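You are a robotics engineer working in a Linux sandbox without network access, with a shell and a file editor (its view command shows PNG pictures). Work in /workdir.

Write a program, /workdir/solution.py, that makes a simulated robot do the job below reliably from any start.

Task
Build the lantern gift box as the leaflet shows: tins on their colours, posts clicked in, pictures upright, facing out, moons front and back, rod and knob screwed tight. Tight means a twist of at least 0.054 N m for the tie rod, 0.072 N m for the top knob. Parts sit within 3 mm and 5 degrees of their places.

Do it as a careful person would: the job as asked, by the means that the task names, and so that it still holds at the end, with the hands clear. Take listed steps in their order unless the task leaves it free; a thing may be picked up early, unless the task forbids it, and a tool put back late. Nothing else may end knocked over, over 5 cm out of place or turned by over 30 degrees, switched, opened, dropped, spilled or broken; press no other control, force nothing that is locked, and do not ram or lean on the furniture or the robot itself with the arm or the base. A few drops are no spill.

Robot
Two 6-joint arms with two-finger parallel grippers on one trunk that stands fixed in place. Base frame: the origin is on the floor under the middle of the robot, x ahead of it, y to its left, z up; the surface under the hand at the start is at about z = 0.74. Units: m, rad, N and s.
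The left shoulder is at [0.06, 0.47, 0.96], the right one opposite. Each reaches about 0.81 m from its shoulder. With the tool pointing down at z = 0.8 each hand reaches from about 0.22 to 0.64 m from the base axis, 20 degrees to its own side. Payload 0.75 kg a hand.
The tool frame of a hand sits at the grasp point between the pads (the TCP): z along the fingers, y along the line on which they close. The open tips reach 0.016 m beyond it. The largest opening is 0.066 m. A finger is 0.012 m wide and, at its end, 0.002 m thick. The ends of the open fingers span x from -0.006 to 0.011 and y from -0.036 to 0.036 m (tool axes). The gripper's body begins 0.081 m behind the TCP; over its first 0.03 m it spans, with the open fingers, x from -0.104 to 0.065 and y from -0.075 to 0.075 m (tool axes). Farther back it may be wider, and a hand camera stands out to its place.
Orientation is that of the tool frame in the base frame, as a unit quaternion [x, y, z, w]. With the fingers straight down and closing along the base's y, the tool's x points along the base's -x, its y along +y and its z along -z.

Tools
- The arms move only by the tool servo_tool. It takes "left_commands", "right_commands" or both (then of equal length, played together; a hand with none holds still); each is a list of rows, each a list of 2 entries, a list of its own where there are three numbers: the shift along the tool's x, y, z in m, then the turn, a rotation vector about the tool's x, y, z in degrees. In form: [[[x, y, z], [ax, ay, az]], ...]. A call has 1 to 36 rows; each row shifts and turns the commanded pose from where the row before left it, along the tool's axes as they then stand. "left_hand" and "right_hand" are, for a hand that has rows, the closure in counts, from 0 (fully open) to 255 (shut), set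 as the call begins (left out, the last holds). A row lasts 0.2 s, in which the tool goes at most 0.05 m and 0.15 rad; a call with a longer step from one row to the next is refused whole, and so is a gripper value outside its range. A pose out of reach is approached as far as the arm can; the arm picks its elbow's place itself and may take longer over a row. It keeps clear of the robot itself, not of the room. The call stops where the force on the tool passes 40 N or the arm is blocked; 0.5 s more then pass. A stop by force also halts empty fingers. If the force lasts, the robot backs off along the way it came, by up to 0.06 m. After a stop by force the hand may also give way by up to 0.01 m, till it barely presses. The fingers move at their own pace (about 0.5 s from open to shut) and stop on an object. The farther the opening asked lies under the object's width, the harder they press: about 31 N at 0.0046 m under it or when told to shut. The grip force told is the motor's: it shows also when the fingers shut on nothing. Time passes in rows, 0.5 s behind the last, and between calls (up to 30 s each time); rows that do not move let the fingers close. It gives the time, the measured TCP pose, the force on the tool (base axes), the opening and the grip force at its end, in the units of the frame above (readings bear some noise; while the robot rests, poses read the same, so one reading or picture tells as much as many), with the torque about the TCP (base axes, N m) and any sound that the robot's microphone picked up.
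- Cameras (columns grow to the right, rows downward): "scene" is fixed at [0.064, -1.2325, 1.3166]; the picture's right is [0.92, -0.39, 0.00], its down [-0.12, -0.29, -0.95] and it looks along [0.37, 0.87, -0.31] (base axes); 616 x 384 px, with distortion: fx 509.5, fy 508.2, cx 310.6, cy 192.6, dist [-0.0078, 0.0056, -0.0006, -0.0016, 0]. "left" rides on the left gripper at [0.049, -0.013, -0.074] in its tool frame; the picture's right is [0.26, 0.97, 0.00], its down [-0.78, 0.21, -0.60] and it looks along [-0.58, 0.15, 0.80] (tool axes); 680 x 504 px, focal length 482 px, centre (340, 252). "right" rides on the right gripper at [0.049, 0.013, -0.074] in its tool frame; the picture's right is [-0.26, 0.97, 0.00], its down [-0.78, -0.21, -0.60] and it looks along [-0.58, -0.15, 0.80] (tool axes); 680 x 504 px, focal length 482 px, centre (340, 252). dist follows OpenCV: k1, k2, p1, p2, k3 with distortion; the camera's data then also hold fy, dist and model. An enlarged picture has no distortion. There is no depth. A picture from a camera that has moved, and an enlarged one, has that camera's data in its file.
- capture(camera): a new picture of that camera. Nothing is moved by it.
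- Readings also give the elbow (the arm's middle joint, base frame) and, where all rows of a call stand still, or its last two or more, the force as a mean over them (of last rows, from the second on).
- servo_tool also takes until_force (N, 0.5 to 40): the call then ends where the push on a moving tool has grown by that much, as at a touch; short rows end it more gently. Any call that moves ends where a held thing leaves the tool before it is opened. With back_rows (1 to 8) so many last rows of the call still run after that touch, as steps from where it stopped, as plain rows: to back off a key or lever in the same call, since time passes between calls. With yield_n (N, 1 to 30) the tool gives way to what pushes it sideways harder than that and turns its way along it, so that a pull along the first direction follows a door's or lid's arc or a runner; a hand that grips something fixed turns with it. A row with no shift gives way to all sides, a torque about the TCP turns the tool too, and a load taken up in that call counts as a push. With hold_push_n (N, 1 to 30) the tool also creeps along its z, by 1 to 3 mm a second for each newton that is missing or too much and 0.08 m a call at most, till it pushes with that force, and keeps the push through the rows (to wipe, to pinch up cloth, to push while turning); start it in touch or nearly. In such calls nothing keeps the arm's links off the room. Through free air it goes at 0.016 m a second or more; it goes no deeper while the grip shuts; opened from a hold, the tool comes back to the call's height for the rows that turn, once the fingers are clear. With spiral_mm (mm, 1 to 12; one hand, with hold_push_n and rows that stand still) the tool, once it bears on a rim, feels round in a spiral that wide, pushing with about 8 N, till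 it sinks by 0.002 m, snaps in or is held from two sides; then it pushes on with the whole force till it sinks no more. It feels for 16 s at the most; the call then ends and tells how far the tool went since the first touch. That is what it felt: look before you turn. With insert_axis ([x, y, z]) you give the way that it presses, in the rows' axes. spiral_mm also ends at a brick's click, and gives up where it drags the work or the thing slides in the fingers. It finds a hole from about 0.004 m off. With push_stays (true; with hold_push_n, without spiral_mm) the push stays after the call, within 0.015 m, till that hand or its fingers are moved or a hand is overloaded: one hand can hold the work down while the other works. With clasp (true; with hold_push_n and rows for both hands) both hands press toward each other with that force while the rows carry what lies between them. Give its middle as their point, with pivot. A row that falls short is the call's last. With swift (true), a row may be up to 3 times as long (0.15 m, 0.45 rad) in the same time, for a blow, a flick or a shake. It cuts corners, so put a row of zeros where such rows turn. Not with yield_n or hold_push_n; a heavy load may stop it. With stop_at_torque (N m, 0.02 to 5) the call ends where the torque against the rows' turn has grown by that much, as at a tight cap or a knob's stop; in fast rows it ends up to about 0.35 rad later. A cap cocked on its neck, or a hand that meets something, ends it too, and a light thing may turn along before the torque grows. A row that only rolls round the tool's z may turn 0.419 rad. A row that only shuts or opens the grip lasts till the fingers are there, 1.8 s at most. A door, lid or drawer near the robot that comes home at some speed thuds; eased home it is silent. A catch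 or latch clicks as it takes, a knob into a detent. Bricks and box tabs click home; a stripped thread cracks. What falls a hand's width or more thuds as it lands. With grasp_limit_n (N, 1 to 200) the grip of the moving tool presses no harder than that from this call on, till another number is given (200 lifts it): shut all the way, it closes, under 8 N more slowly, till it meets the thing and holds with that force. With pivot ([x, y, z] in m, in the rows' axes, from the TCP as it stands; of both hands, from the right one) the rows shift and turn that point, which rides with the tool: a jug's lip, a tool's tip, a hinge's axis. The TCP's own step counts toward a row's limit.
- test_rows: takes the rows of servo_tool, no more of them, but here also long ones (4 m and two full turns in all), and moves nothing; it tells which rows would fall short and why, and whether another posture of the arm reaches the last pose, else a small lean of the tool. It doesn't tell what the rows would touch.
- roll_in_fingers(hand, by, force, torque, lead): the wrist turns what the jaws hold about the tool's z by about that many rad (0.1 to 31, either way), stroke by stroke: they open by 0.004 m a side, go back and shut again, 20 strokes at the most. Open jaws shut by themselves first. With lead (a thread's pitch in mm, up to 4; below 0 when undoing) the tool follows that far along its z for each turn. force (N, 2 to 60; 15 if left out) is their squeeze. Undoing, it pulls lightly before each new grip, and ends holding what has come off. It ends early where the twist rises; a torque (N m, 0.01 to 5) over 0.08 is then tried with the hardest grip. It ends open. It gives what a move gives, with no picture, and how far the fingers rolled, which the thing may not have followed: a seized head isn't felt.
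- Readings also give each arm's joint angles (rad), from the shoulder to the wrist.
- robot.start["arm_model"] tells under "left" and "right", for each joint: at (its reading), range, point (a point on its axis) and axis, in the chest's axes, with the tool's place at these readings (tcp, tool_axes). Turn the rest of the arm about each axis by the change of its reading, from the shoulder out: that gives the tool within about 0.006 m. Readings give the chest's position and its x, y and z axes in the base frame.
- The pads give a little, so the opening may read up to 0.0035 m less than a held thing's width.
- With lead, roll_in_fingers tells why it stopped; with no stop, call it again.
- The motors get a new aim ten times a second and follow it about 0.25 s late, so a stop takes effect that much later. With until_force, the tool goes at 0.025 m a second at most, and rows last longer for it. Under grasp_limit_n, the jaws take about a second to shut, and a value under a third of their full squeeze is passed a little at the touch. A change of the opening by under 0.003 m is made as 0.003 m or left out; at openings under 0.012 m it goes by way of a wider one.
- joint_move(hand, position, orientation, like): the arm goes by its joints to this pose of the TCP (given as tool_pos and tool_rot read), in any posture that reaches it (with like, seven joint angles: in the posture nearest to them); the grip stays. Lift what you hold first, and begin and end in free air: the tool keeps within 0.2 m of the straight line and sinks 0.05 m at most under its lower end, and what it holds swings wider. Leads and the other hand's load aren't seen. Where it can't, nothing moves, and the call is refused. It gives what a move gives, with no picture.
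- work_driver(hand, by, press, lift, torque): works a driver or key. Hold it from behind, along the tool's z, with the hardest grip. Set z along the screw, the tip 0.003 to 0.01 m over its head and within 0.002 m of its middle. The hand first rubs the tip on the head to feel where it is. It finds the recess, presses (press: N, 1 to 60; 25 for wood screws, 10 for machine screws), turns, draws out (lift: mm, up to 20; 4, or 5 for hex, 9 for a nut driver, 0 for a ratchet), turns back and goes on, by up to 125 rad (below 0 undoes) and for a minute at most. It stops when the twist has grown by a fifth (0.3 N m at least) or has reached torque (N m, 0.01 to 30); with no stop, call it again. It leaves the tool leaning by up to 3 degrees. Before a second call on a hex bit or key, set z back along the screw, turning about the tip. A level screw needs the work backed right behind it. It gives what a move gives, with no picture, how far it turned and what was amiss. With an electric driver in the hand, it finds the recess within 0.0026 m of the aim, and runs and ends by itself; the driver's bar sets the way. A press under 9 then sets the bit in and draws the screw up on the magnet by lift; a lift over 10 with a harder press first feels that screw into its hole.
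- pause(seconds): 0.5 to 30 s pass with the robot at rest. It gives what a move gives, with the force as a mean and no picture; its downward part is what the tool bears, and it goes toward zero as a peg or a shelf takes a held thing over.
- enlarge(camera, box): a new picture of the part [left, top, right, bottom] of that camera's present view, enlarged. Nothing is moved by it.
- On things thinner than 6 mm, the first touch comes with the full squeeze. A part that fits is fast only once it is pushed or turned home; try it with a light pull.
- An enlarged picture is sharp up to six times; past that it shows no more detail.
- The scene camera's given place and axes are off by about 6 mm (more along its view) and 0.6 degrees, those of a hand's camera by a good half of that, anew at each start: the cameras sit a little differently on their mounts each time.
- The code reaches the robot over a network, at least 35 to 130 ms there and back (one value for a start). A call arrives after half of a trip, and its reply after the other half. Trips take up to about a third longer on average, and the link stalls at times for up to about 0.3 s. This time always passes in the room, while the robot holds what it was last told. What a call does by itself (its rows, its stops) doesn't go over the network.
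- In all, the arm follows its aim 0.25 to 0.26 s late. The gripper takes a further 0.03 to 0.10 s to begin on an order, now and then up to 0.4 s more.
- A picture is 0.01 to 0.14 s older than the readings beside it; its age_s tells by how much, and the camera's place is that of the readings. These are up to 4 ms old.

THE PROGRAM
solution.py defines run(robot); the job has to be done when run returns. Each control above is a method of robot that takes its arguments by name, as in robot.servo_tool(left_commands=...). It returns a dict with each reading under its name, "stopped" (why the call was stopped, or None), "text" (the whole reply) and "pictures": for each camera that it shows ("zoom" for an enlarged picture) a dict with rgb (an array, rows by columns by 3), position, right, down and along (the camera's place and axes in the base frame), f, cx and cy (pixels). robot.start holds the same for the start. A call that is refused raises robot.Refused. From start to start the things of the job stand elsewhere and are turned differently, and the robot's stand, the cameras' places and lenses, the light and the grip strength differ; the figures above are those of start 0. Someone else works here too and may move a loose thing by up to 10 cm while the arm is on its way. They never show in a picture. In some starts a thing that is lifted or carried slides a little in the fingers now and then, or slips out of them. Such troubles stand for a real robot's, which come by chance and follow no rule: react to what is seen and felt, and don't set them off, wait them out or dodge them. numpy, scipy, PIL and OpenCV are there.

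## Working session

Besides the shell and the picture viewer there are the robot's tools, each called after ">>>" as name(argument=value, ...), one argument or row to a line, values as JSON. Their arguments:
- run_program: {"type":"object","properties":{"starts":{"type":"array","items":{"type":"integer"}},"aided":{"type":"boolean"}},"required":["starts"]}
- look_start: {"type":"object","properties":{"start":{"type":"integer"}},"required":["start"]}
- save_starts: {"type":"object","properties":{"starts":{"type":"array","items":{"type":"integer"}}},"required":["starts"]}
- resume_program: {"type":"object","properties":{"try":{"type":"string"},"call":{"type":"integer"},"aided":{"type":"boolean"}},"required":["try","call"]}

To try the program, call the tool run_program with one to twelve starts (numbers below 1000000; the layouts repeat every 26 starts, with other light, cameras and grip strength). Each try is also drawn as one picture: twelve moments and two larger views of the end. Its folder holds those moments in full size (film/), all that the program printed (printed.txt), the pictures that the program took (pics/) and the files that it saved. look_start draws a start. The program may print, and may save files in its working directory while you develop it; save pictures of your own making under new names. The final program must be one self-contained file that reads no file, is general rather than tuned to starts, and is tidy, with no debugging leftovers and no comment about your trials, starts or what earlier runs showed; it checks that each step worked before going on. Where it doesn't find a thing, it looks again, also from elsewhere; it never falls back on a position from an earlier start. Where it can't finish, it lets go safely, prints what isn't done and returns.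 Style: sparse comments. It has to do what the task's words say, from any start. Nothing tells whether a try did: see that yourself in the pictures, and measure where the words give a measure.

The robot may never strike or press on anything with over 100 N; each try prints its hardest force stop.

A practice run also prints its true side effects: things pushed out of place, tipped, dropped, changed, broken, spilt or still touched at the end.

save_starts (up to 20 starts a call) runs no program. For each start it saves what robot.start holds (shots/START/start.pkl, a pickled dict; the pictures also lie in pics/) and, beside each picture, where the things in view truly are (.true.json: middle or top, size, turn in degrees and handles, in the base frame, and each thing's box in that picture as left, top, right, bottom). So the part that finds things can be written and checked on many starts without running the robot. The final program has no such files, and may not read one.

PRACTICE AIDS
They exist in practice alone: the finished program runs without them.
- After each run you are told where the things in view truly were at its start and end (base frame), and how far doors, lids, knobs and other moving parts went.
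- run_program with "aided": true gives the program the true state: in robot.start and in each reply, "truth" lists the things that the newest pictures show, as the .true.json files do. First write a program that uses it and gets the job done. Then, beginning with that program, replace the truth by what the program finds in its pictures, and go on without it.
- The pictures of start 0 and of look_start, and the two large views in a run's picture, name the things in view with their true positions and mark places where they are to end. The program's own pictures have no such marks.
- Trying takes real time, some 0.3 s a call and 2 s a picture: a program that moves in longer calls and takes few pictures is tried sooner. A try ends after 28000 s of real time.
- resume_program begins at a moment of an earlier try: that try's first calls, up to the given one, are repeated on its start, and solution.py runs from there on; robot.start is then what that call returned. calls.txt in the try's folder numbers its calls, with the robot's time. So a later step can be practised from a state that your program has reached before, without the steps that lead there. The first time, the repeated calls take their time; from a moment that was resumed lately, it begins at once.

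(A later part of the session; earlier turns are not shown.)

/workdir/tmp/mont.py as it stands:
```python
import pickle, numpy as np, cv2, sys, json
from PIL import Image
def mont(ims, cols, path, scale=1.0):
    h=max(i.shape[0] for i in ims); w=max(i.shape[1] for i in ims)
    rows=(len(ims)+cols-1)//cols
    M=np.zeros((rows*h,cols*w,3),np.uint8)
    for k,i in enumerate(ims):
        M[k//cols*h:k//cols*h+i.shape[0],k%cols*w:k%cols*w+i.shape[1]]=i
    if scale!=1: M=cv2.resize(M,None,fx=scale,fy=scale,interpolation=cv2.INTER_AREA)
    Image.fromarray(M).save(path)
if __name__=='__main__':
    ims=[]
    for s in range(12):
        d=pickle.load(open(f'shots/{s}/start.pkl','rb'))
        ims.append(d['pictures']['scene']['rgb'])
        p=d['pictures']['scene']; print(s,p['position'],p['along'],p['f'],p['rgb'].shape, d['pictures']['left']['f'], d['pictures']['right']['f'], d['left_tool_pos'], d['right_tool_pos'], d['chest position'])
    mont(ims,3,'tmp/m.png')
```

```bash
cd /workdir; cat src/f_find.py
```

```text
# ---------------------------------------------------------------- finding the kit

RACK_REGION = ((0.42, 0.66), (0.05, 0.38))
BASE_REGION = ((0.38, 0.70), (-0.22, 0.10))
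TRAY_REGION = ((0.26, 0.72), (-0.60, -0.08))
TRAY_VIEWS = ((20, (0.54, -0.28)), (-10, (0.5, -0.36)), (50, (0.46, -0.22)), (-30, (0.42, -0.46)), (10, (0.56, -0.46)), (60, (0.34, -0.3)))
NOOKS = ((0.3, 0.22), (0.3, 0.42), (0.48, 0.25), (0.62, 0.44), (0.46, 0.0), (0.63, 0.0), (0.28, -0.2), (0.5, -0.25))
COLOURS = ("orange", "green", "purple", "white")


def middle_of(region, height=0.03):
    return np.r_[np.mean(region, 1), TABLE + height]


def around(point, reach):
    return [(x - reach, x + reach) for x in point[:2]]


class Kit(Cell):
    """Knows the parts, and finds them on the table."""

    def __init__(self, robot):
        super().__init__(robot)

        def stock(name, shape, width, slots):
            return [Part(name, shape, width, slot, self.rack) for slot in slots]
        self.base, self.rack = Body("base", base_shape()), Body("rack", rack_shape())
        self.tins, self.posts = stock("tin", tin_shape(), 40, TIN_SLOTS), stock("post", post_shape(), 18, POST_SLOTS)
        self.panels, (self.rod,) = stock("panel", panel_shape(), 2, PANEL_SLOTS), stock("rod", rod_shape(), 12, [ROD_SLOT])
        self.roofs = [Part(name, roof_shape(*size), 2 * size[3]) for name, size in (("large roof", LARGE_ROOF), ("small roof", SMALL_ROOF))]
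        self.knob = Part("knob", knob_shape(), 29)
        self.wells = self.front = self.moons = self.rack_home = None

    def discover(self, arm, body, yaws, region, hidden=()):
        """Finds the base or the rack anew, which needs no calibrated arm."""
        self.calibration.forget(body)
        self.rest(arm.mate)
        before, middle, targets = body.T, middle_of(region, 0.05), self.family(body, ["panel"])
        stances = [level(0, 0, body.place[2], yaw * DEG) for yaw in yaws]
        scene = [other for other in self.scene if other not in hidden]

        def guesses(view):
            yield from self.candidates([view], body, scene, stances, region, 0.006)
            for reach in (40, 120):
                body.T = before
                Loose(body, 1, 1).hunt([view], targets, scene, (reach, reach, 0), (0, 0, 18), 12)
                yield body.T
        for azimuth in arm.heading(middle) - arm.sign * np.array([0, 25, -25, 45]):
            view = self.look(arm, middle, azimuth + np.array([0, 15, -15, 35, -35]), (0.42, 0.37, 0.3), (0, 10, 20), [*hidden, *self.family(body)])
            if not self.calibration.knows(arm):
                self.measure_mount(arm, [view])
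            for body.T in guesses(view):
                if self.sight(arm, view, body, targets, 46, 0.55, hidden):
                    self.calibration.solve()
                    return view
            body.T = before
        raise Missing(body, "is nowhere to be seen")

    def relocate(self, body):
        """Finds the base or the rack near where it was, turned much the same way."""
        arm = self.left if body is self.rack or self.right.load is not None else self.right
        self.discover(arm, body, yaw_of(body.T) / DEG + np.arange(-30, 31, 5), around(body.place, 0.14))

    def calibrate(self, arm, body, targets, focus, looks, least):
        """Sights a landmark from several sides; returns the views in which it was found."""
        views, failed = [], False
        for azimuths, distance, tilts in looks:
            try:
                view = self.look(arm, apply(body.T, focus), azimuths, (distance, distance + 0.05, distance + 0.12), tilts)
            except NoView:
                continue
            if self.sight(arm, view, body, targets, 60):
                self.calibration.solve()
                views.append(view)
            elif failed:
                raise Missing(body)
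            else:
                failed = True
        if len(views) < least:
            raise Missing(body, "isn't clearly seen")
        return views

    def survey_rack(self):
        arm, rack, views = self.left, self.rack, []
        targets = [rack, self.rod] + self.tins + self.posts + self.panels[:2]
        if not self.calibration.knows(arm):
            unknown = Body("unknown", Shape().box((380, 0, 740), (750, 520, 970)))
            rack.T, self.things = level(*middle_of(RACK_REGION, 0)), [unknown] + targets + self.panels[2:]
            views.append(self.discover(arm, rack, range(-21, 22, 3), RACK_REGION, [unknown]))
        self.things = targets + self.panels[2:]
        looks = [((-85, -70), 0.33, (10,)), ((-40,), 0.3, (30, 20)), ((15, 0), 0.36, (25, 10)), ((-25,), 0.33, (0,))]
        views += self.calibrate(arm, rack, targets, (-0.02, 0, 0.08), looks, 3)
        self.measure_mount(arm, views)
        self.calibration.solve()
        patch = np.array(square(8, TIN_HEIGHT) + [p for z in (35, 50, 74) for p in square(14.4, z) + ring(20.4, z, 2)[1::2]]) * MM
        self.tins = [self.tins[i] for i in self.sort_colours(arm, rack, [apply(tin.pose, patch) for tin in self.tins])]
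        face = np.array([(-1.6, y, z) for y in (-45, -35, 35, 45) for z in (70, 90, 105, 115)]) * MM
        for (blue,) in self.tally(arm, rack, ["blue"], [apply(panel.pose, face) for panel in self.panels]):
            if np.diff(np.sort(blue))[1] > 0.25:
                self.moons = [self.panels[i] for i in np.argsort(blue)[2:]]
                for panel in self.panels:
                    panel.shape = panel_shape("moon" if panel in self.moons else "blossoms")
                return

    def survey_base(self):
        arm, base, views = self.right, self.base, []
        if not self.calibration.knows(arm):
            base.T, self.things = level(*middle_of(BASE_REGION, FEET)), self.family(self.rack) + [base]
            views.append(self.discover(arm, base, range(0, 90, 5), BASE_REGION))
        self.rest(self.left)
        looks = [((100, 85), 0.3, (10, 20)), ((-5, 10), 0.3, (20, 10)), ((50,), 0.24, (35, 25)), ((45,), 0.28, (0, 10))]
        views += self.calibrate(arm, base, [base], EZ * DECK * MM, looks, 3)
        self.measure_mount(arm, views)
        self.calibration.solve()
        self.orient_base()
        self.rest(arm)
        self.calibrate(self.left, base, [base], EZ * DECK * MM, [((-70, -55, -45), 0.32, (15, 25, 35)), ((-95, -85, -60), 0.34, (25, 35, 15, 45))], 1)
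        self.rest(self.left)

    def orient_base(self):
        """Finds each colour's well. The front, with the label, is the side of the orange and the green one."""
        wells = np.array(square(WELL, DECK - WELL_DEPTH)) * MM
        floors = [apply(self.base.pose, well + np.array(square(3, WELL_DEPTH + 0.5)) * MM) for well in wells]
        self.wells = wells[self.sort_colours(self.right, self.base, floors)]
        self.front = unit((self.wells[0] + self.wells[1]) * [1, 1, 0])
        if norm(self.front) < 0.5:
            raise Missing(self.base, "isn't coloured as in the leaflet")

    def tally(self, arm, body, colours, patches):
        """The share of each colour in each patch of points on a body, from ever more views."""
        shares, counts, points = np.zeros((len(colours), len(patches))), np.zeros(len(patches)), np.vstack(patches)
        for n, turn in enumerate((0, 15, -15, 40, -40)):
            azimuths = arm.heading(points.mean(0)) + turn + np.array([0, 10, -10])
            view = self.look(arm, points, azimuths, (0.3, 0.35, 0.26)) if n else arm.capture()
            for i, P in enumerate(patches):
                P = P[view.clear(P, self.scene, margin=0.0)]
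                if len(P):
                    counts[i] += len(P)
                    shares[:, i] += [view.shows(colour, P).sum() for colour in colours]
            if counts.min() >= 3:
                note("   tally", colours, (shares / counts).round(2).tolist(), counts)  #dbg
                yield shares / counts
        raise Missing(body, "doesn't show its colours")

    def sort_colours(self, arm, body, patches):
        """Which of four patches has each of the tins' colours."""
        for shares in self.tally(arm, body, COLOURS[:3], patches):
            scores = sorted((shares[range(3), order[:3]].sum(), order) for order in itertools.permutations(range(4)))
            if scores[-1][0] - scores[-2][0] > 0.25:
                return list(scores[-1][1])

    def follow_rack(self, view):
        """The rack is light and shifts a little whenever something is drawn from it."""
        rack, before, targets = self.rack, self.rack.T, self.family(self.rack, ["panel"])
        self.calibration.forget(rack)
        loose = Loose(rack, (2, 2, 0.3), (0.05, 0.05, 1))
        starts = [before] + loose.guesses([view], targets, self.scene, (9, 9, 0), (0, 0, 3))
        hits, share = best_fit([view], targets, [loose], self.scene, starts).support()
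        note("   rack", hits, round(share, 2), untwist(inv(before) @ rack.T) / spread(1, 1))  #dbg
        rack.T = level(*rack.place[:2], before[2, 3], yaw_of(rack.T)) if hits > 60 and share > 0.45 else before

    def confirm(self, arm, part):
        """Makes sure that a thing is within a few millimetres of where it is thought to be, and measures it anew if it is loose."""
        view, before, stocked = arm.capture(), part.T, part.parent is self.rack
        if stocked:
            self.follow_rack(view)
        middle = frame(part.shape.ball[0], part.pose[:3, :3].T)
        targets = self.family(part, ("tin", "panel")) or [part]
        if stocked and part.name == "panel":
            Loose(part, 1, 1).hunt([view], [part], self.scene, (0, 5, 0), (0, 6, 0), 8)
        else:
            Loose(part, 1, 1, middle).hunt([view], targets, self.scene, (6, 6, 0), 0, 4)
        fit = Fit([view], targets, [Loose(part, (2, 2, 0.7), (0.5, 0.5, 1.5 if part.pose[2, 2] > 0.9 else 5), middle)], self.scene, (10, 6, 3, 2))
        hits, share = fit.support()
        note("   confirm", part.name, fit.support(), untwist(inv(before) @ part.T) / spread(1, 1))  #dbg
        snap(view, self.family(self.rack) if stocked else [part], self.scene, "take")  #dbg
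        found = hits > 25 and share > (0.35 if part.parent else 0.5)
        if not found or part.parent or part in (self.base, self.rack):
            part.T = before
        if not found:
            raise Missing(part)

    def seated(self, arm, part):
        """Whether the part shows in its place on the base."""
        view, box = arm.capture(), [body for body in self.family(self.base, ("tin", "panel")) if body is not part]
        loose = [Loose(part, 1, 1), Loose(self.base, (2, 2, 0.5), (0.1, 0.1, 1))]
        fit = Fit([view], [part] + box, loose, self.scene, (8, 5, 3, 2))
        (hits, share), offset = fit.support([part]), loose[0].offset
        note("   seated", part.name, (hits, round(share, 2)), offset / spread(1, 1), loose[1].offset / spread(1, 1))  #dbg
        snap(view, [part] + box, self.scene, "seated")  #dbg
        fit.undo()
        return hits > 15 and share > 0.35 and norm(offset[:3]) < 0.003

    def hand_at(self, point):
        """The hand for a roof or the knob: the one that holds it, or else the one on whose side it is."""
        return next((arm for arm in self.arms if arm.load), self.left if point[1] > 0.1 else self.right)

    def glance(self, arm, part, turn=0):
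        points = apply(part.pose, part.shape.skin[::max(1, len(part.shape.skin) // 40)])
        self.rest(arm.mate)
        azimuths = arm.heading(part.place) + turn + np.array([0, 20, -20, 40, -40, 60, -60])
        self.travel(arm, self.viewpoint(arm, points, azimuths, (0.26, 0.32), (15, 30, 5), [part]), still=4)

    def find_part(self, part):
        """Looks for a part in its place on the base, and then all over the table."""
        arm = self.left if part.slot is not None else self.right
        arm.grip(0.066)
        if part.goal is not None and norm((self.base.pose @ part.goal)[:2, 3] - part.place[:2]) < 0.04:
            part.parent, part.T = self.base, part.goal
            for turn in (-30, 30):
                self.glance(arm, part, turn)
                if self.seated(arm, part):
                    return
        part.fast, part.turned = False, 0.0
        if part.slot is not None:
            self.relocate(self.base)
            self.relocate(self.rack)
            self.find_loose(part)
        elif part is self.knob:
            self.find_knob()
        else:
            self.find_roofs([part])

    def find_loose(self, part):
        """Looks for something from the rack around where it was last, and then farther and farther away."""
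        part.attach(None)
        last = part.T
        nearest = part.middle[:2]
        for point in [nearest] + sorted(NOOKS, key=lambda nook: norm(nook - nearest)):
            for spread_out in (30, 50):
                arm, patch = self.left if point[1] > -0.08 else self.right, np.array(square(0.04, TABLE + 0.04, *point))
                self.rest(arm.mate)
                views = [self.look(arm, patch, arm.heading(patch.mean(0)) + side * (spread_out + np.array([0, -15, 15, -30])),
                                   (0.3, 0.35, 0.26), (0, -15, 10, 20), [part], True) for side in (-1, 1)]
                found, point = self.study(views, part, last)
                if found:
                    return
                if point is None:
                    break
        raise Trouble(f"the {part.name} is nowhere to be seen")

    def clearance(self, part):
        """How far a loose part is from resting on anything; below zero if it sinks in."""
        skin, others = apply(part.T, part.shape.skin), [other for other in self.things + [self.room] if other is not part]
        if any(norm(other.middle - part.middle) < 0.012 for other in others):
            return -np.inf
        return min([skin[:, 2].min() - TABLE] + [other.shape.gap(other.shape.unsunk(apply(inv(other.pose), skin)), 0.01) for other in others])

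    def chances(self, views, part, last, blobs):
        """Poses from which to fit a loose part: as it was, in holes, on blobs of its colour, and standing or lying near those."""
        scene, core = [self.room] + self.things, frame(part.shape.core)

        def near(T, shift, turn, pivot=None):
            part.T = T
            return Loose(part, 1, 1, pivot).guesses(views, [part], scene, shift, turn, 6)
        yield [last] + near(last, (15, 15, 15), 0, core)
        for body in (self.rack, self.base):
            for T in [body.pose @ frame(floor) for name, floor, *_ in body.shape.holes if name == part.name]:
                if views[1].inside(views[1].project(apply(T, part.shape.core)), 40):
                    yield [T] + near(T, 0, (15, 15, 0)) + near(shifted(T, EZ * 0.007), (8, 8, 0), (25, 25, 0))
        for _, T in blobs:
            yield [start for P in self.postures(part, T, last, False) for start in [P] + near(P, 12, 0, core)]
        stances = [rot(EZ * yaw * DEG) @ rot(EY * np.pi / 2) for yaw in range(0, 180, 30)] + [np.eye(3)]
        for T, z, R in itertools.product([T for score, T in blobs if score > 0.2] + [last], (0, 0.029), stances):
            height = TABLE + z - ((part.shape.skin - part.shape.core) @ R[2]).min()
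            yield near(frame((*(T @ core)[:2, 3], height), R) @ inv(core), (21, 21, 0), (0, 0, 15), core @ frame(R=R.T))

    def study(self, views, part, last):
        """Fits a loose part where it may stand, lean or lie. Tells whether it is found, else where a closer look may pay."""
        scene, core = [self.room] + self.things, frame(part.shape.core)
        colour = COLOURS[self.tins.index(part)] if part in self.tins else {"post": "dark", "rod": "gold", "panel": "painted"}[part.name]
        blobs, loose = self.sift(views, part, colour, scene), [Loose(part, 5, 8, core), Loose(views[1].camera, 1, 0.2)]
        best = nothing = (-np.inf, 0, 0, last)

        def fitted(starts):
            fit = best_fit(views, [part], loose, scene, starts, (14, 10, 7, 5, 3, 2))
            note("   study", part.name, fit.fits, fit.support(), part.middle / MM, part.T[:3, 2], round(self.clearance(part) / MM, 1))  #dbg
            return (fit.worth(0.35), *fit.support(), part.T) if abs(self.clearance(part)) < 0.006 else nothing
        for starts in self.chances(views, part, last, blobs):
            best = max(best, fitted(starts), key=lambda fit: fit[0])
            if best[0] > 4 and best[2] > 0.7:
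                break
        worth, hits, share, part.T = max(best, fitted(self.postures(part, best[3], last)), key=lambda fit: fit[0] - 0.5 * (fit is best))
        self.stats = worth, hits, share  #dbg
        note("   blobs", [(round(float(s), 2), (T @ core)[:3, 3] / MM) for s, T in blobs], hits, share)  #dbg
        for view in views: snap(view, [part], scene, "loose")  #dbg
        if hits < 70 or share < 0.5 or worth < 2.5:
            part.T = last
            return False, (blobs[0][1] @ core)[:2, 3] if blobs and blobs[0][0] > 0.2 else None
        for name, floor, *_ in self.rack.shape.holes:
            if name == part.name and norm(apply(self.rack.T, floor) - part.place) < 0.007 and part.T[2, 2] > 0.997:
                part.parent, part.slot = self.rack, frame(floor)
                part.T = part.slot
                break
        return True, None

    @staticmethod
    def postures(part, T, last, flips=True):
        """The poses that give a part the same outline; first the one that has its foot nearest to where that was."""
        core, flat = frame(part.shape.core), part.name == "panel"
        rolls = {"panel": (0, 180), "post": (0, 30, 60)}.get(part.name, (0,))
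        poses = [(T if flat or flips else belly_down(T)) @ core @ frame(R=rot(EX * flip * DEG) @ rot(EZ * roll * DEG)) @ inv(core)
                 for flip in range(0, 360 if flips else 1, 90 if flat else 180) for roll in rolls]
        foot = np.array([EY, -EY]) * (0.06 if flat else 0.0)
        return sorted(poses, key=lambda P: norm((apply(P, foot) - apply(last, foot))[:, :2]) - 0.01 * P[2, 2])

    def search_views(self, part):
        """Ever more views, to begin with two, with the region and the floor that they show: of the tray and, for a fallen part, all around."""
        def toward(arm, point, floor=TABLE):
            point = np.r_[point, floor]
            return arm, around(point, 0.16), floor, [(arm.heading(point) + turn, point[:2]) for turn in (-25, 25)]
        tours = [(self.right, TRAY_REGION, TABLE, TRAY_VIEWS)]
        if part.origin is not None:
            tours = [toward(self.right, part.place[:2])] * (norm((part.place - self.base.place)[:2]) > 0.1) + tours
            tours += [toward(self.right, (0.5, -0.04)), toward(self.right, (0.06, 0.0), STAND), toward(self.left, (0.33, 0.24))]
        for arm, region, floor, stops in tours:
            self.rest(arm.mate)
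            views = []
            for azimuth, point in stops:
                try:
                    views.append(self.look(arm, (*point, floor), azimuth + np.array([0, 15, -15]), (0.42, 0.36), keep=True))
                except NoView:
                    continue
                if len(views) > 1:
                    yield views, region, floor

    def find_roofs(self, roofs):
        self.things = [body for body in self.things if body not in roofs]
        for views, region, floor in self.search_views(roofs[0]):
            stances = [level(0, 0, floor + TRAY_TOP * MM, yaw * DEG) for yaw in range(0, 90, 5)]
            for roof in [roof for roof in roofs if roof not in self.things]:
                scene, roof.parent, last = [roof, self.room] + self.things, None, roof.T
                tilt, sinks = (1, [0]) if roof.origin is None else (4, [0, TRAY_TOP / 2, TRAY_TOP])
                for roof.T in self.candidates(views, roof, scene, stances, region, 0.006, 3, floor):
                    Loose(roof, 1, 1).hunt(views, [roof], scene, (15, 15, 0), (0, 0, 9))
                    starts = [shifted(roof.T, -EZ * sink * MM) for sink in sinks]
                    fit = best_fit(views, [roof], [Loose(roof, (4, 4, 6), (tilt, tilt, 3))], scene, starts, (12, 8, 5, 3, 2))
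                    note("   roof", roof.name, fit.support(), roof.place, yaw_of(roof.T) / DEG, rotvec(roof.T)[:2] / DEG)  #dbg
                    for view in views: snap(view, [roof], scene, "roof")  #dbg
                    if fit.support()[0] > 100 and fit.support()[1] > 0.55:
                        self.things.append(roof)
                        break
                else:
                    roof.T = last
            if all(roof in self.things for roof in roofs):
                return
        raise Trouble("a roof is nowhere to be seen")

    def find_knob(self):
        knob = self.knob
        self.things = [body for body in self.things if body is not knob]
        knob.parent = None
        for views, region, floor in self.search_views(knob):
            for T in self.candidates(views, knob, [self.room] + self.things, self.knob_stances(60, floor), region, 0.005, 2, floor):
                if self.study_knob(apply(T, KNOB_MIDDLE)):
                    return
        raise Trouble("the knob is nowhere to be seen")

    @staticmethod
    def knob_stances(step, floor):
        lying = [rot(EZ * yaw * DEG) @ rot(EY * np.pi / 2) for yaw in range(0, 360, step)]
        return [frame(EZ * (floor + 0.02) - R @ KNOB_MIDDLE, R) for R in [np.eye(3)] + lying]

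    def study_knob(self, point):
        """Finds out from close by whether the knob stands or lies there, and how."""
        arm, knob, floor = self.hand_at(point), self.knob, STAND if point[2] > STAND else TABLE
        self.rest(arm.mate)
        views = [self.look(arm, point, arm.heading(point) + side * np.array([35, 20, 50, 5, 70, -15]), (0.2, 0.24, 0.3, 0.36), (10, 20, 0), keep=True)
                 for side in (-1, 1)]
        fits, scene = [], [knob, self.room] + self.things
        for T in self.candidates(views, knob, scene, self.knob_stances(60, floor), around(point, 0.015), 0.002, 1, floor):
            for stance in self.knob_stances(30, floor):
                knob.T = shifted(stance, apply(T, KNOB_MIDDLE) * [1, 1, 0])
                fit = Fit(views, [knob], [Loose(knob, 6, (15, 15, 0.01), frame(KNOB_MIDDLE))], scene, (16, 12, 8, 5, 3, 2))
                fits.append((*fit.support(), knob.T))
        hits, share, knob.T = max(fits, key=lambda fit: fit[0] * fit[1], default=(0, 0, knob.T))
        note("   knob", hits, share, apply(knob.T, KNOB_MIDDLE), knob.T[:3, 2], sorted(f[0] for f in fits)[::-1])  #dbg
        for view in views: snap(view, [knob], scene, "knob")  #dbg
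        if hits > 40 and share > 0.5:
            self.things = [body for body in self.things if body is not knob] + [knob]
            return True
        return False
```

```bash
cd /workdir; ls runs/071_start141/ | head -40; ls runs/071_start141/film; for s in 141 145 147 148 149 140 142 143 139; do ls runs/071_start$s/film | tail -1; done; cat tmp/mm.py
```

```text
calls.txt
fail18.pkl
film
film.png
found495.pkl
log.txt
pics
printed.txt
s0003_1_sight.jpg
s0005_2_sight.jpg
s0007_3_sight.jpg
s0009_4_sight.jpg
s0011_5_sight.jpg
s0016_6_sight.jpg
s0018_7_sight.jpg
s0020_8_sight.jpg
s0022_9_sight.jpg
s0024_10_sight.jpg
s0028_11_sight.jpg
s0030_12_sight.jpg
s0035_13_roof.jpg
s0035_14_roof.jpg
s0035_15_roof.jpg
s0035_16_roof.jpg
s0038_17_take.jpg
s0054_18_sight.jpg
s0056_19_sight.jpg
s0059_20_sight.jpg
s0061_21_sight.jpg
s0065_22_take.jpg
s0082_23_sight.jpg
s0084_24_sight.jpg
s0087_25_sight.jpg
s0089_26_sight.jpg
s0092_27_take.jpg
s0103_28_watch.jpg
s0103_29_watch.jpg
s0110_30_watch.jpg
s0110_31_watch.jpg
s0114_32_seated.jpg
00_0s.png
01_61s.png
02_127s.png
03_203s.png
04_322s.png
05_508s.png
06_787s.png
07_969s.png
08_1194s.png
09_1477s.png
10_1931s.png
11_2285s.png
11_2285s.png
11_2271s.png
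11_2404s.png
11_1836s.png
11_2084s.png
11_1942s.png
11_1957s.png
11_2292s.png
11_1654s.png
import sys; sys.path.insert(0,'/workdir/tmp')
from mont import *
cols=int(sys.argv[1]); sc=float(sys.argv[2])
ims=[]
for f in sys.argv[3:]:
    i=np.array(Image.open(f).convert('RGB')).copy()
    cv2.putText(i,f.split('/')[-1][:-4],(4,16),cv2.FONT_HERSHEY_SIMPLEX,0.55,(255,255,0),1,cv2.LINE_AA)
    ims.append(i)
mont(ims,cols,'/workdir/tmp/m.png',sc)
```

```bash
cd /workdir; cat src/g_job.py | sed -n 1,420p
```

```text
# ---------------------------------------------------------------- the job

BENCH = np.array([0.28, 0.002])  # where both hands reach the box with their fingers upright
SPOTS = ((0.29, 0.22), (0.29, 0.28), (0.25, 0.25), (0.33, 0.25))  # free table beside it
CLEARINGS = ((0.31, 0.21), (0.31, 0.29), (0.31, 0.38), (0.46, -0.02), (0.44, -0.06))  # for fallen parts; both hands reach the last two


class Mouth:
    """Where a corner of a held part, its toe, enters a hole. Poses are mm and degrees from there, x toward the toe."""

    def __init__(self, arm, part, base, toe, depth, heading=None):
        self.arm, self.part, self.base = arm, part, base
        self.toe = level(*np.array(toe) * MM, np.arctan2(toe[1], toe[0]) if heading is None else heading)
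        self.entry = shifted(part.goal, EZ * depth * MM) @ self.toe
        self.last, self.path = None, []

    @property
    def pose(self):
        return self.base.pose @ self.entry

    @property
    def state(self):
        return untwist(inv(self.pose) @ self.part.pose @ self.toe) / spread(1, 1)

    def tool(self, *x):
        return self.pose @ twist(np.r_[x, np.zeros(6 - len(x))] * spread(1, 1)) @ inv(self.part.T @ self.toe)

    def shaft(self, start, end):
        return [self.tool(0, 0, z) for z in np.linspace(start, end, int(abs(end - start) / 50) + 2)]

    def hover(self, *x):
        self.arm.move(self.tool(*x), 0.005, still=2)
        self.arm.settle(self.tool(*x), self.pose[:3, 3], (1.2, 1.2, 2), 3)
        self.last = np.r_[self.state, 0, 0, 0]

    def push(self, *x, force=(0, 0, 0), wait=True, step=3.0):
        """Steers the toe toward a pose, with the arm's springs set to press it on with a force (N)."""
        x = np.r_[x, np.zeros(6 - len(x)), force]
        n = int(np.abs((x - self.last) * [1, 1, 1, 1, 1, 1, 3, 3, 1]).max() / step) + 1
        for y in np.linspace(self.last, x, n + 1)[1:]:
            strain = self.arm.strain(self.pose[:3, :3] @ y[6:], apply(self.pose, y[:3] * MM))
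            self.path.append(self.arm.solve(self.tool(*y[:6])) + strain)
        self.last = x
        if wait:
            path, self.path = self.path, []
            if self.arm.follow(path, still=1, touching=True):
                self.last = np.r_[self.state, 0, 0, 0]
            note("      push", x[:6], x[6:], "->", self.state, self.arm.force)  #dbg
        return self.state

    def wiggle(self, z, enough):
        """Pushes down, and to all sides in turn, till the toe has sunk far enough."""
        back = -3 * unit(self.push(0, 0, z, force=(0, 0, -1.5))[:2])
        for R in (np.eye(3), *quarters()[1:], 1.7 * np.eye(3)):
            if self.state[2] > enough:
                x, y = R[:2, :2] @ back
                self.push(x, y, z, force=(0.2 * x, 0.2 * y, -1.5))
        return self.state[2] <= enough

    def glide(self, depths):
        """Lets the part down in stages, as long as it runs freely."""
        for z in depths:
            sag = self.arm.sag
            stopped = self.arm.move(self.tool(0, 0, z), 0.006)
            note("      slide", self.state, self.arm.force)  #dbg
            if stopped or self.state[2] > z + 6:
                self.arm.sag = self.arm.sag if stopped else sag
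                self.arm.ease()
                return

    def withdraw(self, height):
        self.arm.ease()
        self.arm.lift((height - min(self.state[2], 0)) * MM, step=0.004, still=3)


def way_through(*stops):
    return [blend(a, b, s) for a, b in zip(stops, stops[1:])
            for s in np.linspace(0, 1, int(norm(untwist(inv(a) @ b) * [1, 1, 1, 0, 0, 0.15]) / 0.012) + 2)[1:]]


class Job(Kit):
    def reach_for(self, arms, body, holds, poses, tilts=(10, 20, 30, 36, 44)):
        """Goes over the best of the holds (cost, the fingertips' place, width) to drag a body by from the first pose through the rest."""
        grips = []
        for arm, (cost, hold, width), tilt, most in itertools.product(arms, holds, tilts, (0.97, 0.99)):
            R = hold[:3, :3] @ aim(0, tilt * DEG)
            G = frame(hold[:3, 3] - R @ FINGERTIP, R)
            path = arm.sweep([shifted(poses[0], EZ * 0.04) @ G] + [shifted(T @ G, EZ * 0.002) for T in poses], 0.0, most)
            share = (len(path) - 2) / (len(poses) - 1)
            if arm.load is None and share > 0.3 and self.gap(arm, path[1], [body, *arm.mate.bodies], width + 0.02) > 0.002:
                cost += tilt + 20 * np.abs(path)[:, 3].max() + 100 * arms.index(arm) + (share < 1) * (150 - 100 * share) + 1000 * (most > 0.97)
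                grips.append((cost, arm, G, width, path))
        if not grips:
            raise NoGrip(f"the {body.name} is out of reach")
        _, arm, G, width, path = min(grips, key=lambda g: g[0])
        note("   hold", arm.side, G[:3, 3] / MM, G[:3, 2], len(path) - 1, len(poses))  #dbg
        self.rest(arm.mate)
        arm.grip(width + 0.025)
        self.travel(arm, path[0])
        return arm, G, width, path

    def slide(self, arms, body, holds, poses):
        """Pinches a body and drags it over the table through these poses."""
        start = body.T
        arm, G, width, path = self.reach_for(arms, body, holds, [start] + poses)
        self.confirm(arm, body)
        arm.settle(shifted(start @ G, EZ * 0.026), within=(2, 2, 3))
        arm.move(start @ G, 0.005)
        arm.settle(start @ G, within=(2, 2, 1.5))
        arm.grip(0.0)
        note("pinch", arm.opening, arm.force)  #dbg
        if abs(arm.opening - width) > 0.008:
            raise Missing(body, "isn't between the fingers")
        self.calibration.forget(body)
        try:
            arm.drag(path[2:])
        finally:
            T = arm.pose @ inv(G)
            body.T = level(*T[:2, 3], start[2, 3], yaw_of(T))
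        arm.ease()
        arm.grip(width + 0.02)
        arm.lift(0.05)
        arm.grip(0.066)

    def way_to_bench(self):
        """Poses of the base on its way along the rack to the bench."""
        base, start = self.base, self.base.T
        square_on = yaw_of(start) - wrap(yaw_of(start) - yaw_of(self.rack.T), np.pi / 2)
        end = level(*BENCH, TABLE + FEET, yaw_of(start) - wrap(yaw_of(start), np.pi / 2))
        x = apply(inv(self.rack.T), start[:3, 3])[0]
        skin = base.shape.skin[base.shape.skin[:, 2] > 0.01]

        def lane(y):
            return [level(*apply(self.rack.T, (at, y, 0))[:2], TABLE + FEET, square_on) for at in (x - 0.02, min(x - 0.03, -0.225))]

        def risk(poses):
            room = [min(b.shape.gap(apply(inv(b.pose) @ T, skin), 0.03) for b in self.things if not b.rides_on(base)) for T in poses]
            return np.sum(np.exp(-np.array(room) / 0.005) + 0.01)
        return min([way_through(start, end)] + [way_through(start, *lane(y), end) for y in np.arange(-0.24, -0.3, -0.01)], key=risk)

    def place_base(self, within=0.007):
        """Slides the base to the bench, by a wall of its wells or by something on it, and measures it there."""
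        base, turns = self.base, [frame(R=R) for R in quarters()]
        for attempt in range(4):
            if norm(base.place[:2] - BENCH) < (0.007 if attempt else within) and abs(wrap(yaw_of(base.T), np.pi / 2)) < 7 * DEG:
                return
            holds = [(3 * side, A @ frame(np.array([side * WELL, 0, DECK - 9]) * MM), 0.017) for A in turns for side in (-1, 1)]
            holds += [(60, A @ frame(np.array([-WELL, side * 67.4, DECK - 9]) * MM), 0.037) for A in turns for side in (-1, 1)]
            holds += [(40 * (1 + (part.name == "tin")), part.T @ frame(EZ * (part.shape.skin[:, 2].max() - 0.02)) @ A, part.width)
                      for part in self.family(base, ("base", "panel")) for A in turns]
            try:
                self.slide(self.arms[::-1], base, holds, self.way_to_bench())
            except NoGrip:
                self.slide(self.arms[::-1], base, holds, way_through(base.T, shifted(base.T, -0.09 * self.rack.T[:3, 0])))
            for arm in (self.right, self.left):
                if arm.load is None:
                    self.rest(arm.mate)
                    looks = [((-70 * arm.sign,), 0.28, (15,)), ((-130 * arm.sign, -120 * arm.sign), 0.28, (10,))]
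                    self.calibrate(arm, base, self.family(base, ["panel"]), EZ * DECK * MM, looks, 1)
            note("   bench", base.place / MM, yaw_of(base.T) / DEG)  #dbg

    def slide_rack(self, goal):
        """Slides the rack by the web between two of its empty holes."""
        webs = [(-y / 5, frame(np.array([TIN_SLOTS[0][0], y, RACK_TOP - 7]) * MM), 0.025) for y in (-68, 0, 68)]
        self.slide([self.left], self.rack, webs, way_through(self.rack.T, goal))
        self.relocate(self.rack)
        note("   rack at", self.rack.place / MM, yaw_of(self.rack.T) / DEG, "for", goal[:2, 3] / MM, yaw_of(goal) / DEG)  #dbg

    def bring_rack(self, panel, grips):
        """Draws the rack nearer and turns it a little, if the panel is beyond the arm's reach."""
        rack, arm = self.rack, self.left

        def stretch(T, panel):
            return min(arm.chain.stretch(shifted(T @ panel.slot @ G, EZ * 0.03)) for G in grips)
        for attempt in range(3):
            if panel.parent is not rack or stretch(rack.T, panel) < 0.972:
                return
            self.rack_home = rack.T if self.rack_home is None else self.rack_home
            shifts = sorted(itertools.product(range(0, -120, -5), range(0, 100, 5)), key=norm)
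            goals = (level(*rack.place[:2] + np.array(shift) * MM, TABLE, 15 * DEG) for shift in shifts)
            goal = next((T for T in goals if all(stretch(T, other) < 0.95 for other in self.panels if other.parent is rack)
                         and self.base.shape.gap(apply(inv(self.base.T) @ T, rack.shape.skin), 0.03) > 0.02), None)
            if goal is None:
                raise Trouble("the panels are out of reach")
            self.slide_rack(goal)

    def return_rack(self):
        for attempt in range(3):
            if self.rack_home is None or norm(untwist(inv(self.rack_home) @ self.rack.T) / spread(20, 12)) < 1:
                return
            self.slide_rack(self.rack_home)

    def grasp(self, arm, part, G, opening, axial=False):
        T = part.pose @ G
        back = (-T[:3, 2] if axial else EZ) * (apply(part.pose, part.shape.skin)[:, 2].max() - T[2, 3] + 0.026)
        arm.grip(opening)
        self.travel(arm, arm.solve(shifted(T, back), np.zeros(6)))
        self.confirm(arm, part)
        T = part.pose @ G
        arm.settle(shifted(T, back), within=(1.5, 1.5, 6), tries=3)
        arm.move(T, 0.01, still=2)
        arm.settle(T, within=(1.5, 1.5, 3), tries=3)
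        before = arm.pose  #dbg
        arm.grip(0.0)
        note("   gripped", arm.opening / MM, untwist(inv(before) @ arm.pose) / spread(1, 1))  #dbg
        if not 0.4 * part.width < arm.opening < part.width + 0.004:
            raise Missing(part, "isn't between the fingers")

    @staticmethod
    def shut_on(arm, pose, G):
        """The pose in the hand of a part that stood so, once the fingers have centred it."""
        return twist(untwist(inv(arm.pose) @ pose @ G) * [1, 0, 1, 0, 1, 0]) @ inv(G)

    def take(self, arm, part, options, opening, lifts, release=None, axial=False):
        """Picks a part up by the best of the options; gives the grip and the place that go with it."""
        G, place = self.choose(arm, part, options, opening, lifts, release)
        self.grasp(arm, part, G, opening, axial)
        part.origin, stocked = part.pose, part.parent is self.rack
        part.parent, part.T, arm.load = arm.hand, self.shut_on(arm, part.origin, G), part
        arm.lift(lifts[0])
        if not stocked:
            self.back_off(arm)
        return G, place

    def hold(self, arm, part, options, opening, lifts, release=None):
        """Gets a part into the hand, with a grip that serves to build it in."""
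        if arm.load is None or part.grip is None:
            self.stand(part)
            part.grip, place = self.take(arm, part, options, opening, lifts, release)
            part.goal = inv(self.base.pose) @ place
        elif self.has_slid(part):
            self.regrip(arm, part)

    def stand(self, part):
        """Sees to it that a part stands free and upright."""
        for arm in self.arms:
            if arm.load is part:
                self.put_down(arm, part, part.origin)
        for attempt in range(4):
            if part.pose[2, 2] > 0.95:
                if part.parent is None:
                    part.T = part.T @ level(0, 0, 0, wrap(yaw_of(part.T), np.pi / 2) - yaw_of(part.T))
                return
            try:
                self.turn_up(self.left, part)
            except NoGrip:
                self.turn_up(self.right, part)
        raise Trouble(f"the {part.name} won't stand")

    def turn_up(self, arm, part):
        """Takes a lying part with the hand tilted one way, and stands it on the table with the hand tilted the other.

        Where there is no room for that, it is laid down where there is.
        """
        radius, length, opening = part.width / 2, part.shape.skin[:, 2].max(), part.width + 0.02
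        roll = turn_about(part.T[:3, 2], part.T[:3, 0], 0.05 * rot(EZ * (arm.heading(part.place) + 4 * self.stray) * DEG)[:, 0] - EZ)
        part.T = part.T @ level(0, 0, 0, roll - wrap(roll, np.pi / 2) * (part.name == "post"))

        def grip(share, tilt, roll, side=0.0):
            R = aim(0, tilt * DEG, roll * DEG)
            dip = 0.01 * R[0, 2] + 0.005 * abs(R[0, 0])
            pad = EZ * share * length - EX * max(0, dip - radius + 0.001)
            return level(0, 0, 0, side * DEG) @ frame(pad - R @ (FINGERTIP - EZ * 0.01), R)

        def room(numbers):
            q = arm.chain.solve(shifted(part.T, EZ * 0.006) @ grip(*numbers), 0.0, 0.98)
            return -1 if q is None else self.gap(arm, q, arm.mate.bodies, opening, 0.006)
        plain = list(itertools.product((0.3, 0.5, 0.7, 0.85), (10, 25, 38, 48, 58, 70, 90, 110, 130), (0, 180), [0]))
        odd = self.dice.uniform((0.12, 10, 0, -35), (0.88, 150, 2, 35), (1200, 4)) * (1, 1, 1, part.name != "post")
        odd[:, 2] = odd[:, 2] // 1 * 180
        grips = [(300 * abs(x[0] - 0.55) * length + 0.3 * abs(x[1] - 55) + abs(x[3]), grip(*x)) for x in plain + sorted(odd, key=room)[-16:]]
        places = []
        for spot, yaw in itertools.product(CLEARINGS if arm is self.left else CLEARINGS[-2:], range(0, 360, 30)):
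            standing = level(*spot, TABLE, yaw * DEG)
            lying = standing @ frame(EZ * radius, rot(EY * np.pi / 2)) @ frame(-EZ * length / 2)
            ease = max(self.ease_of(self.left, [shifted(lying, EZ * 0.006) @ grip(0.5, 53, roll)], [part], opening) for roll in (0, 180))
            places += [(cost + 10 * self.whim(), T) for cost, T in ((0, standing), (300 - 20 * ease, lying))
                       if cost < 400 and self.room_for(part, T, 0.03) > 0.02]
        options = [(a + b, G, T) for a, G in grips for b, T in places if (T @ G)[2, 2] < -0.3]
        part.grip = None
        self.put_down(arm, part, self.take(arm, part, options, opening, (0.05, 0.04))[1])

    def has_slid(self, part):
        change = untwist(part.T @ part.grip)
        return norm(change[:3]) > 0.011 or norm(change[3:]) > {"rod": 2.5, "knob": 6}.get(part.name, 9) * DEG

    def mind(self, arm, part, floor=0.0):
        if self.watch(arm, part, floor) < 0.35:
            raise Trouble(f"the {part.name} doesn't show in the fingers")
        if self.has_slid(part):
            raise Trouble(f"the {part.name} has slid in the fingers")

    def regrip(self, arm, part, stance=np.eye(4)):
        """Stands the part on the table, where the loosened fingers keep it upright while they go over to its grip."""
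        held, G, opening = stance @ inv(part.T), stance @ part.grip, part.width + 0.011
        spots = [level(x, y, TABLE, yaw * DEG) for x, y in SPOTS for yaw in range(-180, 180, 30)] if arm is self.left else [part.origin]
        spot = max(spots, key=lambda S: self.ease_of(arm, [shifted(S, EZ * 0.035) @ held] + [S @ blend(held, G, s) for s in (0, 0.5, 1)], opening=opening)
                   + self.room_for(part, S @ stance, 0.02) / MM + self.whim())
        note("   spot", spot[:3, 3], yaw_of(spot) / DEG)  #dbg
        self.travel(arm, arm.solve(shifted(spot, EZ * 0.035) @ held, np.zeros(6)))
        arm.grip(0.0, 10)
        arm.move(shifted(spot, -EZ * 0.001) @ held, 0.005, still=2)
        stood = part.pose @ inv(stance)
        note("   stood", untwist(inv(spot) @ stood) / spread(1, 1), arm.force)  #dbg
        spot = level(*stood[:2, 3], spot[2, 3], yaw_of(stood))
        arm.ease()
        if part.name in ("post", "rod"):
            arm.grip(0.0, 4)
        else:
            arm.grip(opening)
        arm.move(spot @ G, 0.01, still=2)
        arm.settle(spot @ G, within=(1.5, 1.5, 2), tries=3)
        part.T = self.shut_on(arm, spot, G) @ stance
        arm.grip(0.0)
        arm.lift(0.03)

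    def put_down(self, arm, part, place):
        T = shifted(place, EZ * -0.001) @ inv(part.T)
        self.travel(arm, arm.solve(shifted(T, EZ * 0.035), np.zeros(6)))
        arm.settle(shifted(T, EZ * 0.025), T[:3, 3], tries=2)
        for height in (0.005, 0.0, 0.0):
            if arm.move(shifted(T, EZ * height), 0.004, still=2) or arm.force[2] > 10:
                break
        note("   put", (arm.pose - T)[:3, 3] / MM, arm.force)  #dbg
        arm.ease()
        part.parent, part.T, arm.load = None, place, None
        arm.grip(part.width + 0.025)
        arm.lift(0.05)

    def release(self, arm, part, opening, lift):
        T = arm.pose
        arm.ease()
        arm.load = None
        part.parent, part.T = self.base, part.goal
        arm.grip(opening)
        arm.lift(lift, T)
        if not self.seated(arm.mate, part):
            raise Missing(part, "isn't in its place")

    def observe(self, arm, points, poses, stay=True, rolls=(0,)):
        """Puts the other hand's camera where it sees the points and stays out of the way of these poses, also with the hand rolled."""
        closing = np.arctan2(poses[0][1, 1], poses[0][0, 1]) / DEG
        azimuths = sorted(range(20, 170, 10), key=lambda a: abs(wrap(arm.sign * a - closing, 180)) + 0.6 * abs(a - 90))
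        ghosts = [body for T in poses for roll in rolls for body in arm.ghost(arm.solve(T, np.zeros(6)) + np.eye(6)[5] * roll * DEG)]
        if arm.mate.opening < 0.05:
            arm.mate.grip(0.066)
        waiting = arm.q
        self.travel(arm.mate, self.viewpoint(arm.mate, points, arm.sign * np.array(azimuths), (0.27, 0.32, 0.38), (15, 25, 5),
                                             (arm.load,), ghosts, stay and not self.stray), still=4)
        if np.abs(arm.q - waiting).max() > 0.05:
            self.travel(arm, waiting, make_way=False)

    def ease_of(self, arm, poses, ignore=(), opening=None):
        """Room and comfort of the arm at these poses; higher is better."""
        joints = [arm.chain.solve(T, 0.0, 0.98) for T in poses]
        if any(q is None for q in joints):
            return -np.inf
        return min(self.gap(arm, q, [*ignore, *arm.mate.bodies], opening, 0.01, False) / MM
                   - abs(q[3]) - 3 * arm.chain.stretch(T) - 4 * max(0, 0.7 - q[4]) - 20 * max(0, abs(q[5]) - 2.4) for q, T in zip(joints, poses))

    def lead_in(self, arm, part, depth, toes, lean, dip):
        """Dips a leaning part's lowest corner into its hole, draws it against the wall, and rights it there."""
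        mouth = max((Mouth(arm, part, self.base, toe, depth) for toe in toes),
                    key=lambda m: self.ease_of(arm, [m.tool(-4.5, 0, 32, 0, lean), m.tool(0, 0, 0, 0, lean)], [self.base])
                    + self.whim())
        note("   lean toward", mouth.pose[:3, 0])  #dbg
        hole = apply(self.base.pose @ part.goal, EZ * depth * MM)
        points = [hole + EZ * z + 0.008 * np.array([a, b, 0]) for a, b in CORNERS for z in (0.002, 0.025, 0.05)]
        self.travel(arm, arm.solve(mouth.tool(-4.5, 0, 32, 0, lean), np.zeros(6)))
        self.observe(arm, points, [mouth.tool(5, 0, -3, 0, lean), arm.pose, *mouth.shaft(-depth, 66)])
        aside = 0.0
        for attempt in range(4):
            self.mind(arm, part)
            mouth.hover(-4.5, 0, 5, 0, lean)
            mouth.push(-4.5, 0, -dip, 0, lean)
            mouth.push(0, 0, -dip - 0.5, 0, lean, wait=False)
            for push in (1.2, 2.2, 3.2):
                if mouth.push(0, 0, -dip - 0.5, 0, lean, force=(push, 0, -1.5))[0] > -1.5:
                    break
            if norm(mouth.state[:2]) < 7:
                mouth.push(0, 0, -dip - 1, 0, 0.7 * lean, force=(1.5, 0, -3.5), wait=False)
                mouth.push(0, aside, -dip - 2, force=(1.5, 0, -3.5), wait=False)
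                for sway in ((0, -2), (2, 0), (-2, 0), (0, 2), (0, -3.5)):
                    state = mouth.push(0, aside, -8, *sway, force=(0.8, 0, -3))
                    if norm(state[:2]) > 10:
                        break
                    if state[2] < -5:
                        return mouth
                    aside = np.clip(aside - 0.25 * state[1], -4, 4)
            mouth.withdraw(20)
        raise Trouble(f"the {part.name} doesn't go in")

    def place_tin(self, i):
        arm, tin = self.left, self.tins[i]
        if tin.parent is self.base:
            return
        grips = [(tilt - 2 * depth, frame(EZ * (TIN_HEIGHT - depth) * MM, aim(heading * DEG, tilt * DEG)))
                 for heading in (-60, -30, 0, 30) for tilt in (5, 15, 25) for depth in (12, 22)]
        places = [self.base.pose @ level(*self.wells[i], k * np.pi / 4) for k in range(8)]
        self.hold(arm, tin, [(*grip, place) for grip in grips for place in places], 0.056, (0.04, 0.1), 0.05)
        mouth = self.lead_in(arm, tin, WELL_DEPTH, [rot(EZ * k * np.pi / 4) @ (20, 0, 0) for k in range(8)], 10, 4)
        mouth.push(0, 0, -WELL_DEPTH, force=(0, 0, -2))
        self.watch(arm, tin)
        note("   seen", mouth.state)  #dbg
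        if norm(mouth.state[:2]) > 3.5 or mouth.state[2] > 3 - WELL_DEPTH:
            raise Trouble("a tin doesn't sink into its well")
        self.release(arm, tin, 0.05, 0.06)

    def place_post(self, i):
        arm, post = self.left, self.posts[i]
        if post.parent is not self.base:
            sockets = [np.array(corner) * MM for corner in square(SOCKET, DECK - TENON)]
            socket = max((p for p in sockets if all(norm(other.T[:3, 3] - p) > 0.01 for other in self.posts[:i])),
                         key=lambda p: apply(self.base.pose, p) @ [0.2, 1, 0])
            grips = [(tilt + h / 3, frame(EZ * h * MM, aim(heading * DEG, tilt * DEG)))
                     for heading in (-90, 0, 90) for tilt in (0, 5, 12, 20, 28) for h in (90, 110, 125)]
            places = [self.base.pose @ level(*socket, k * np.pi / 2) for k in range(4)]
            self.hold(arm, post, [(*grip, place) for grip in grips for place in places], 0.034, (0.045, 0.08))
            mouth = self.lead_in(arm, post, TENON, square(5.9, 0), 15, 2.4)
            arm.snapped = False
```

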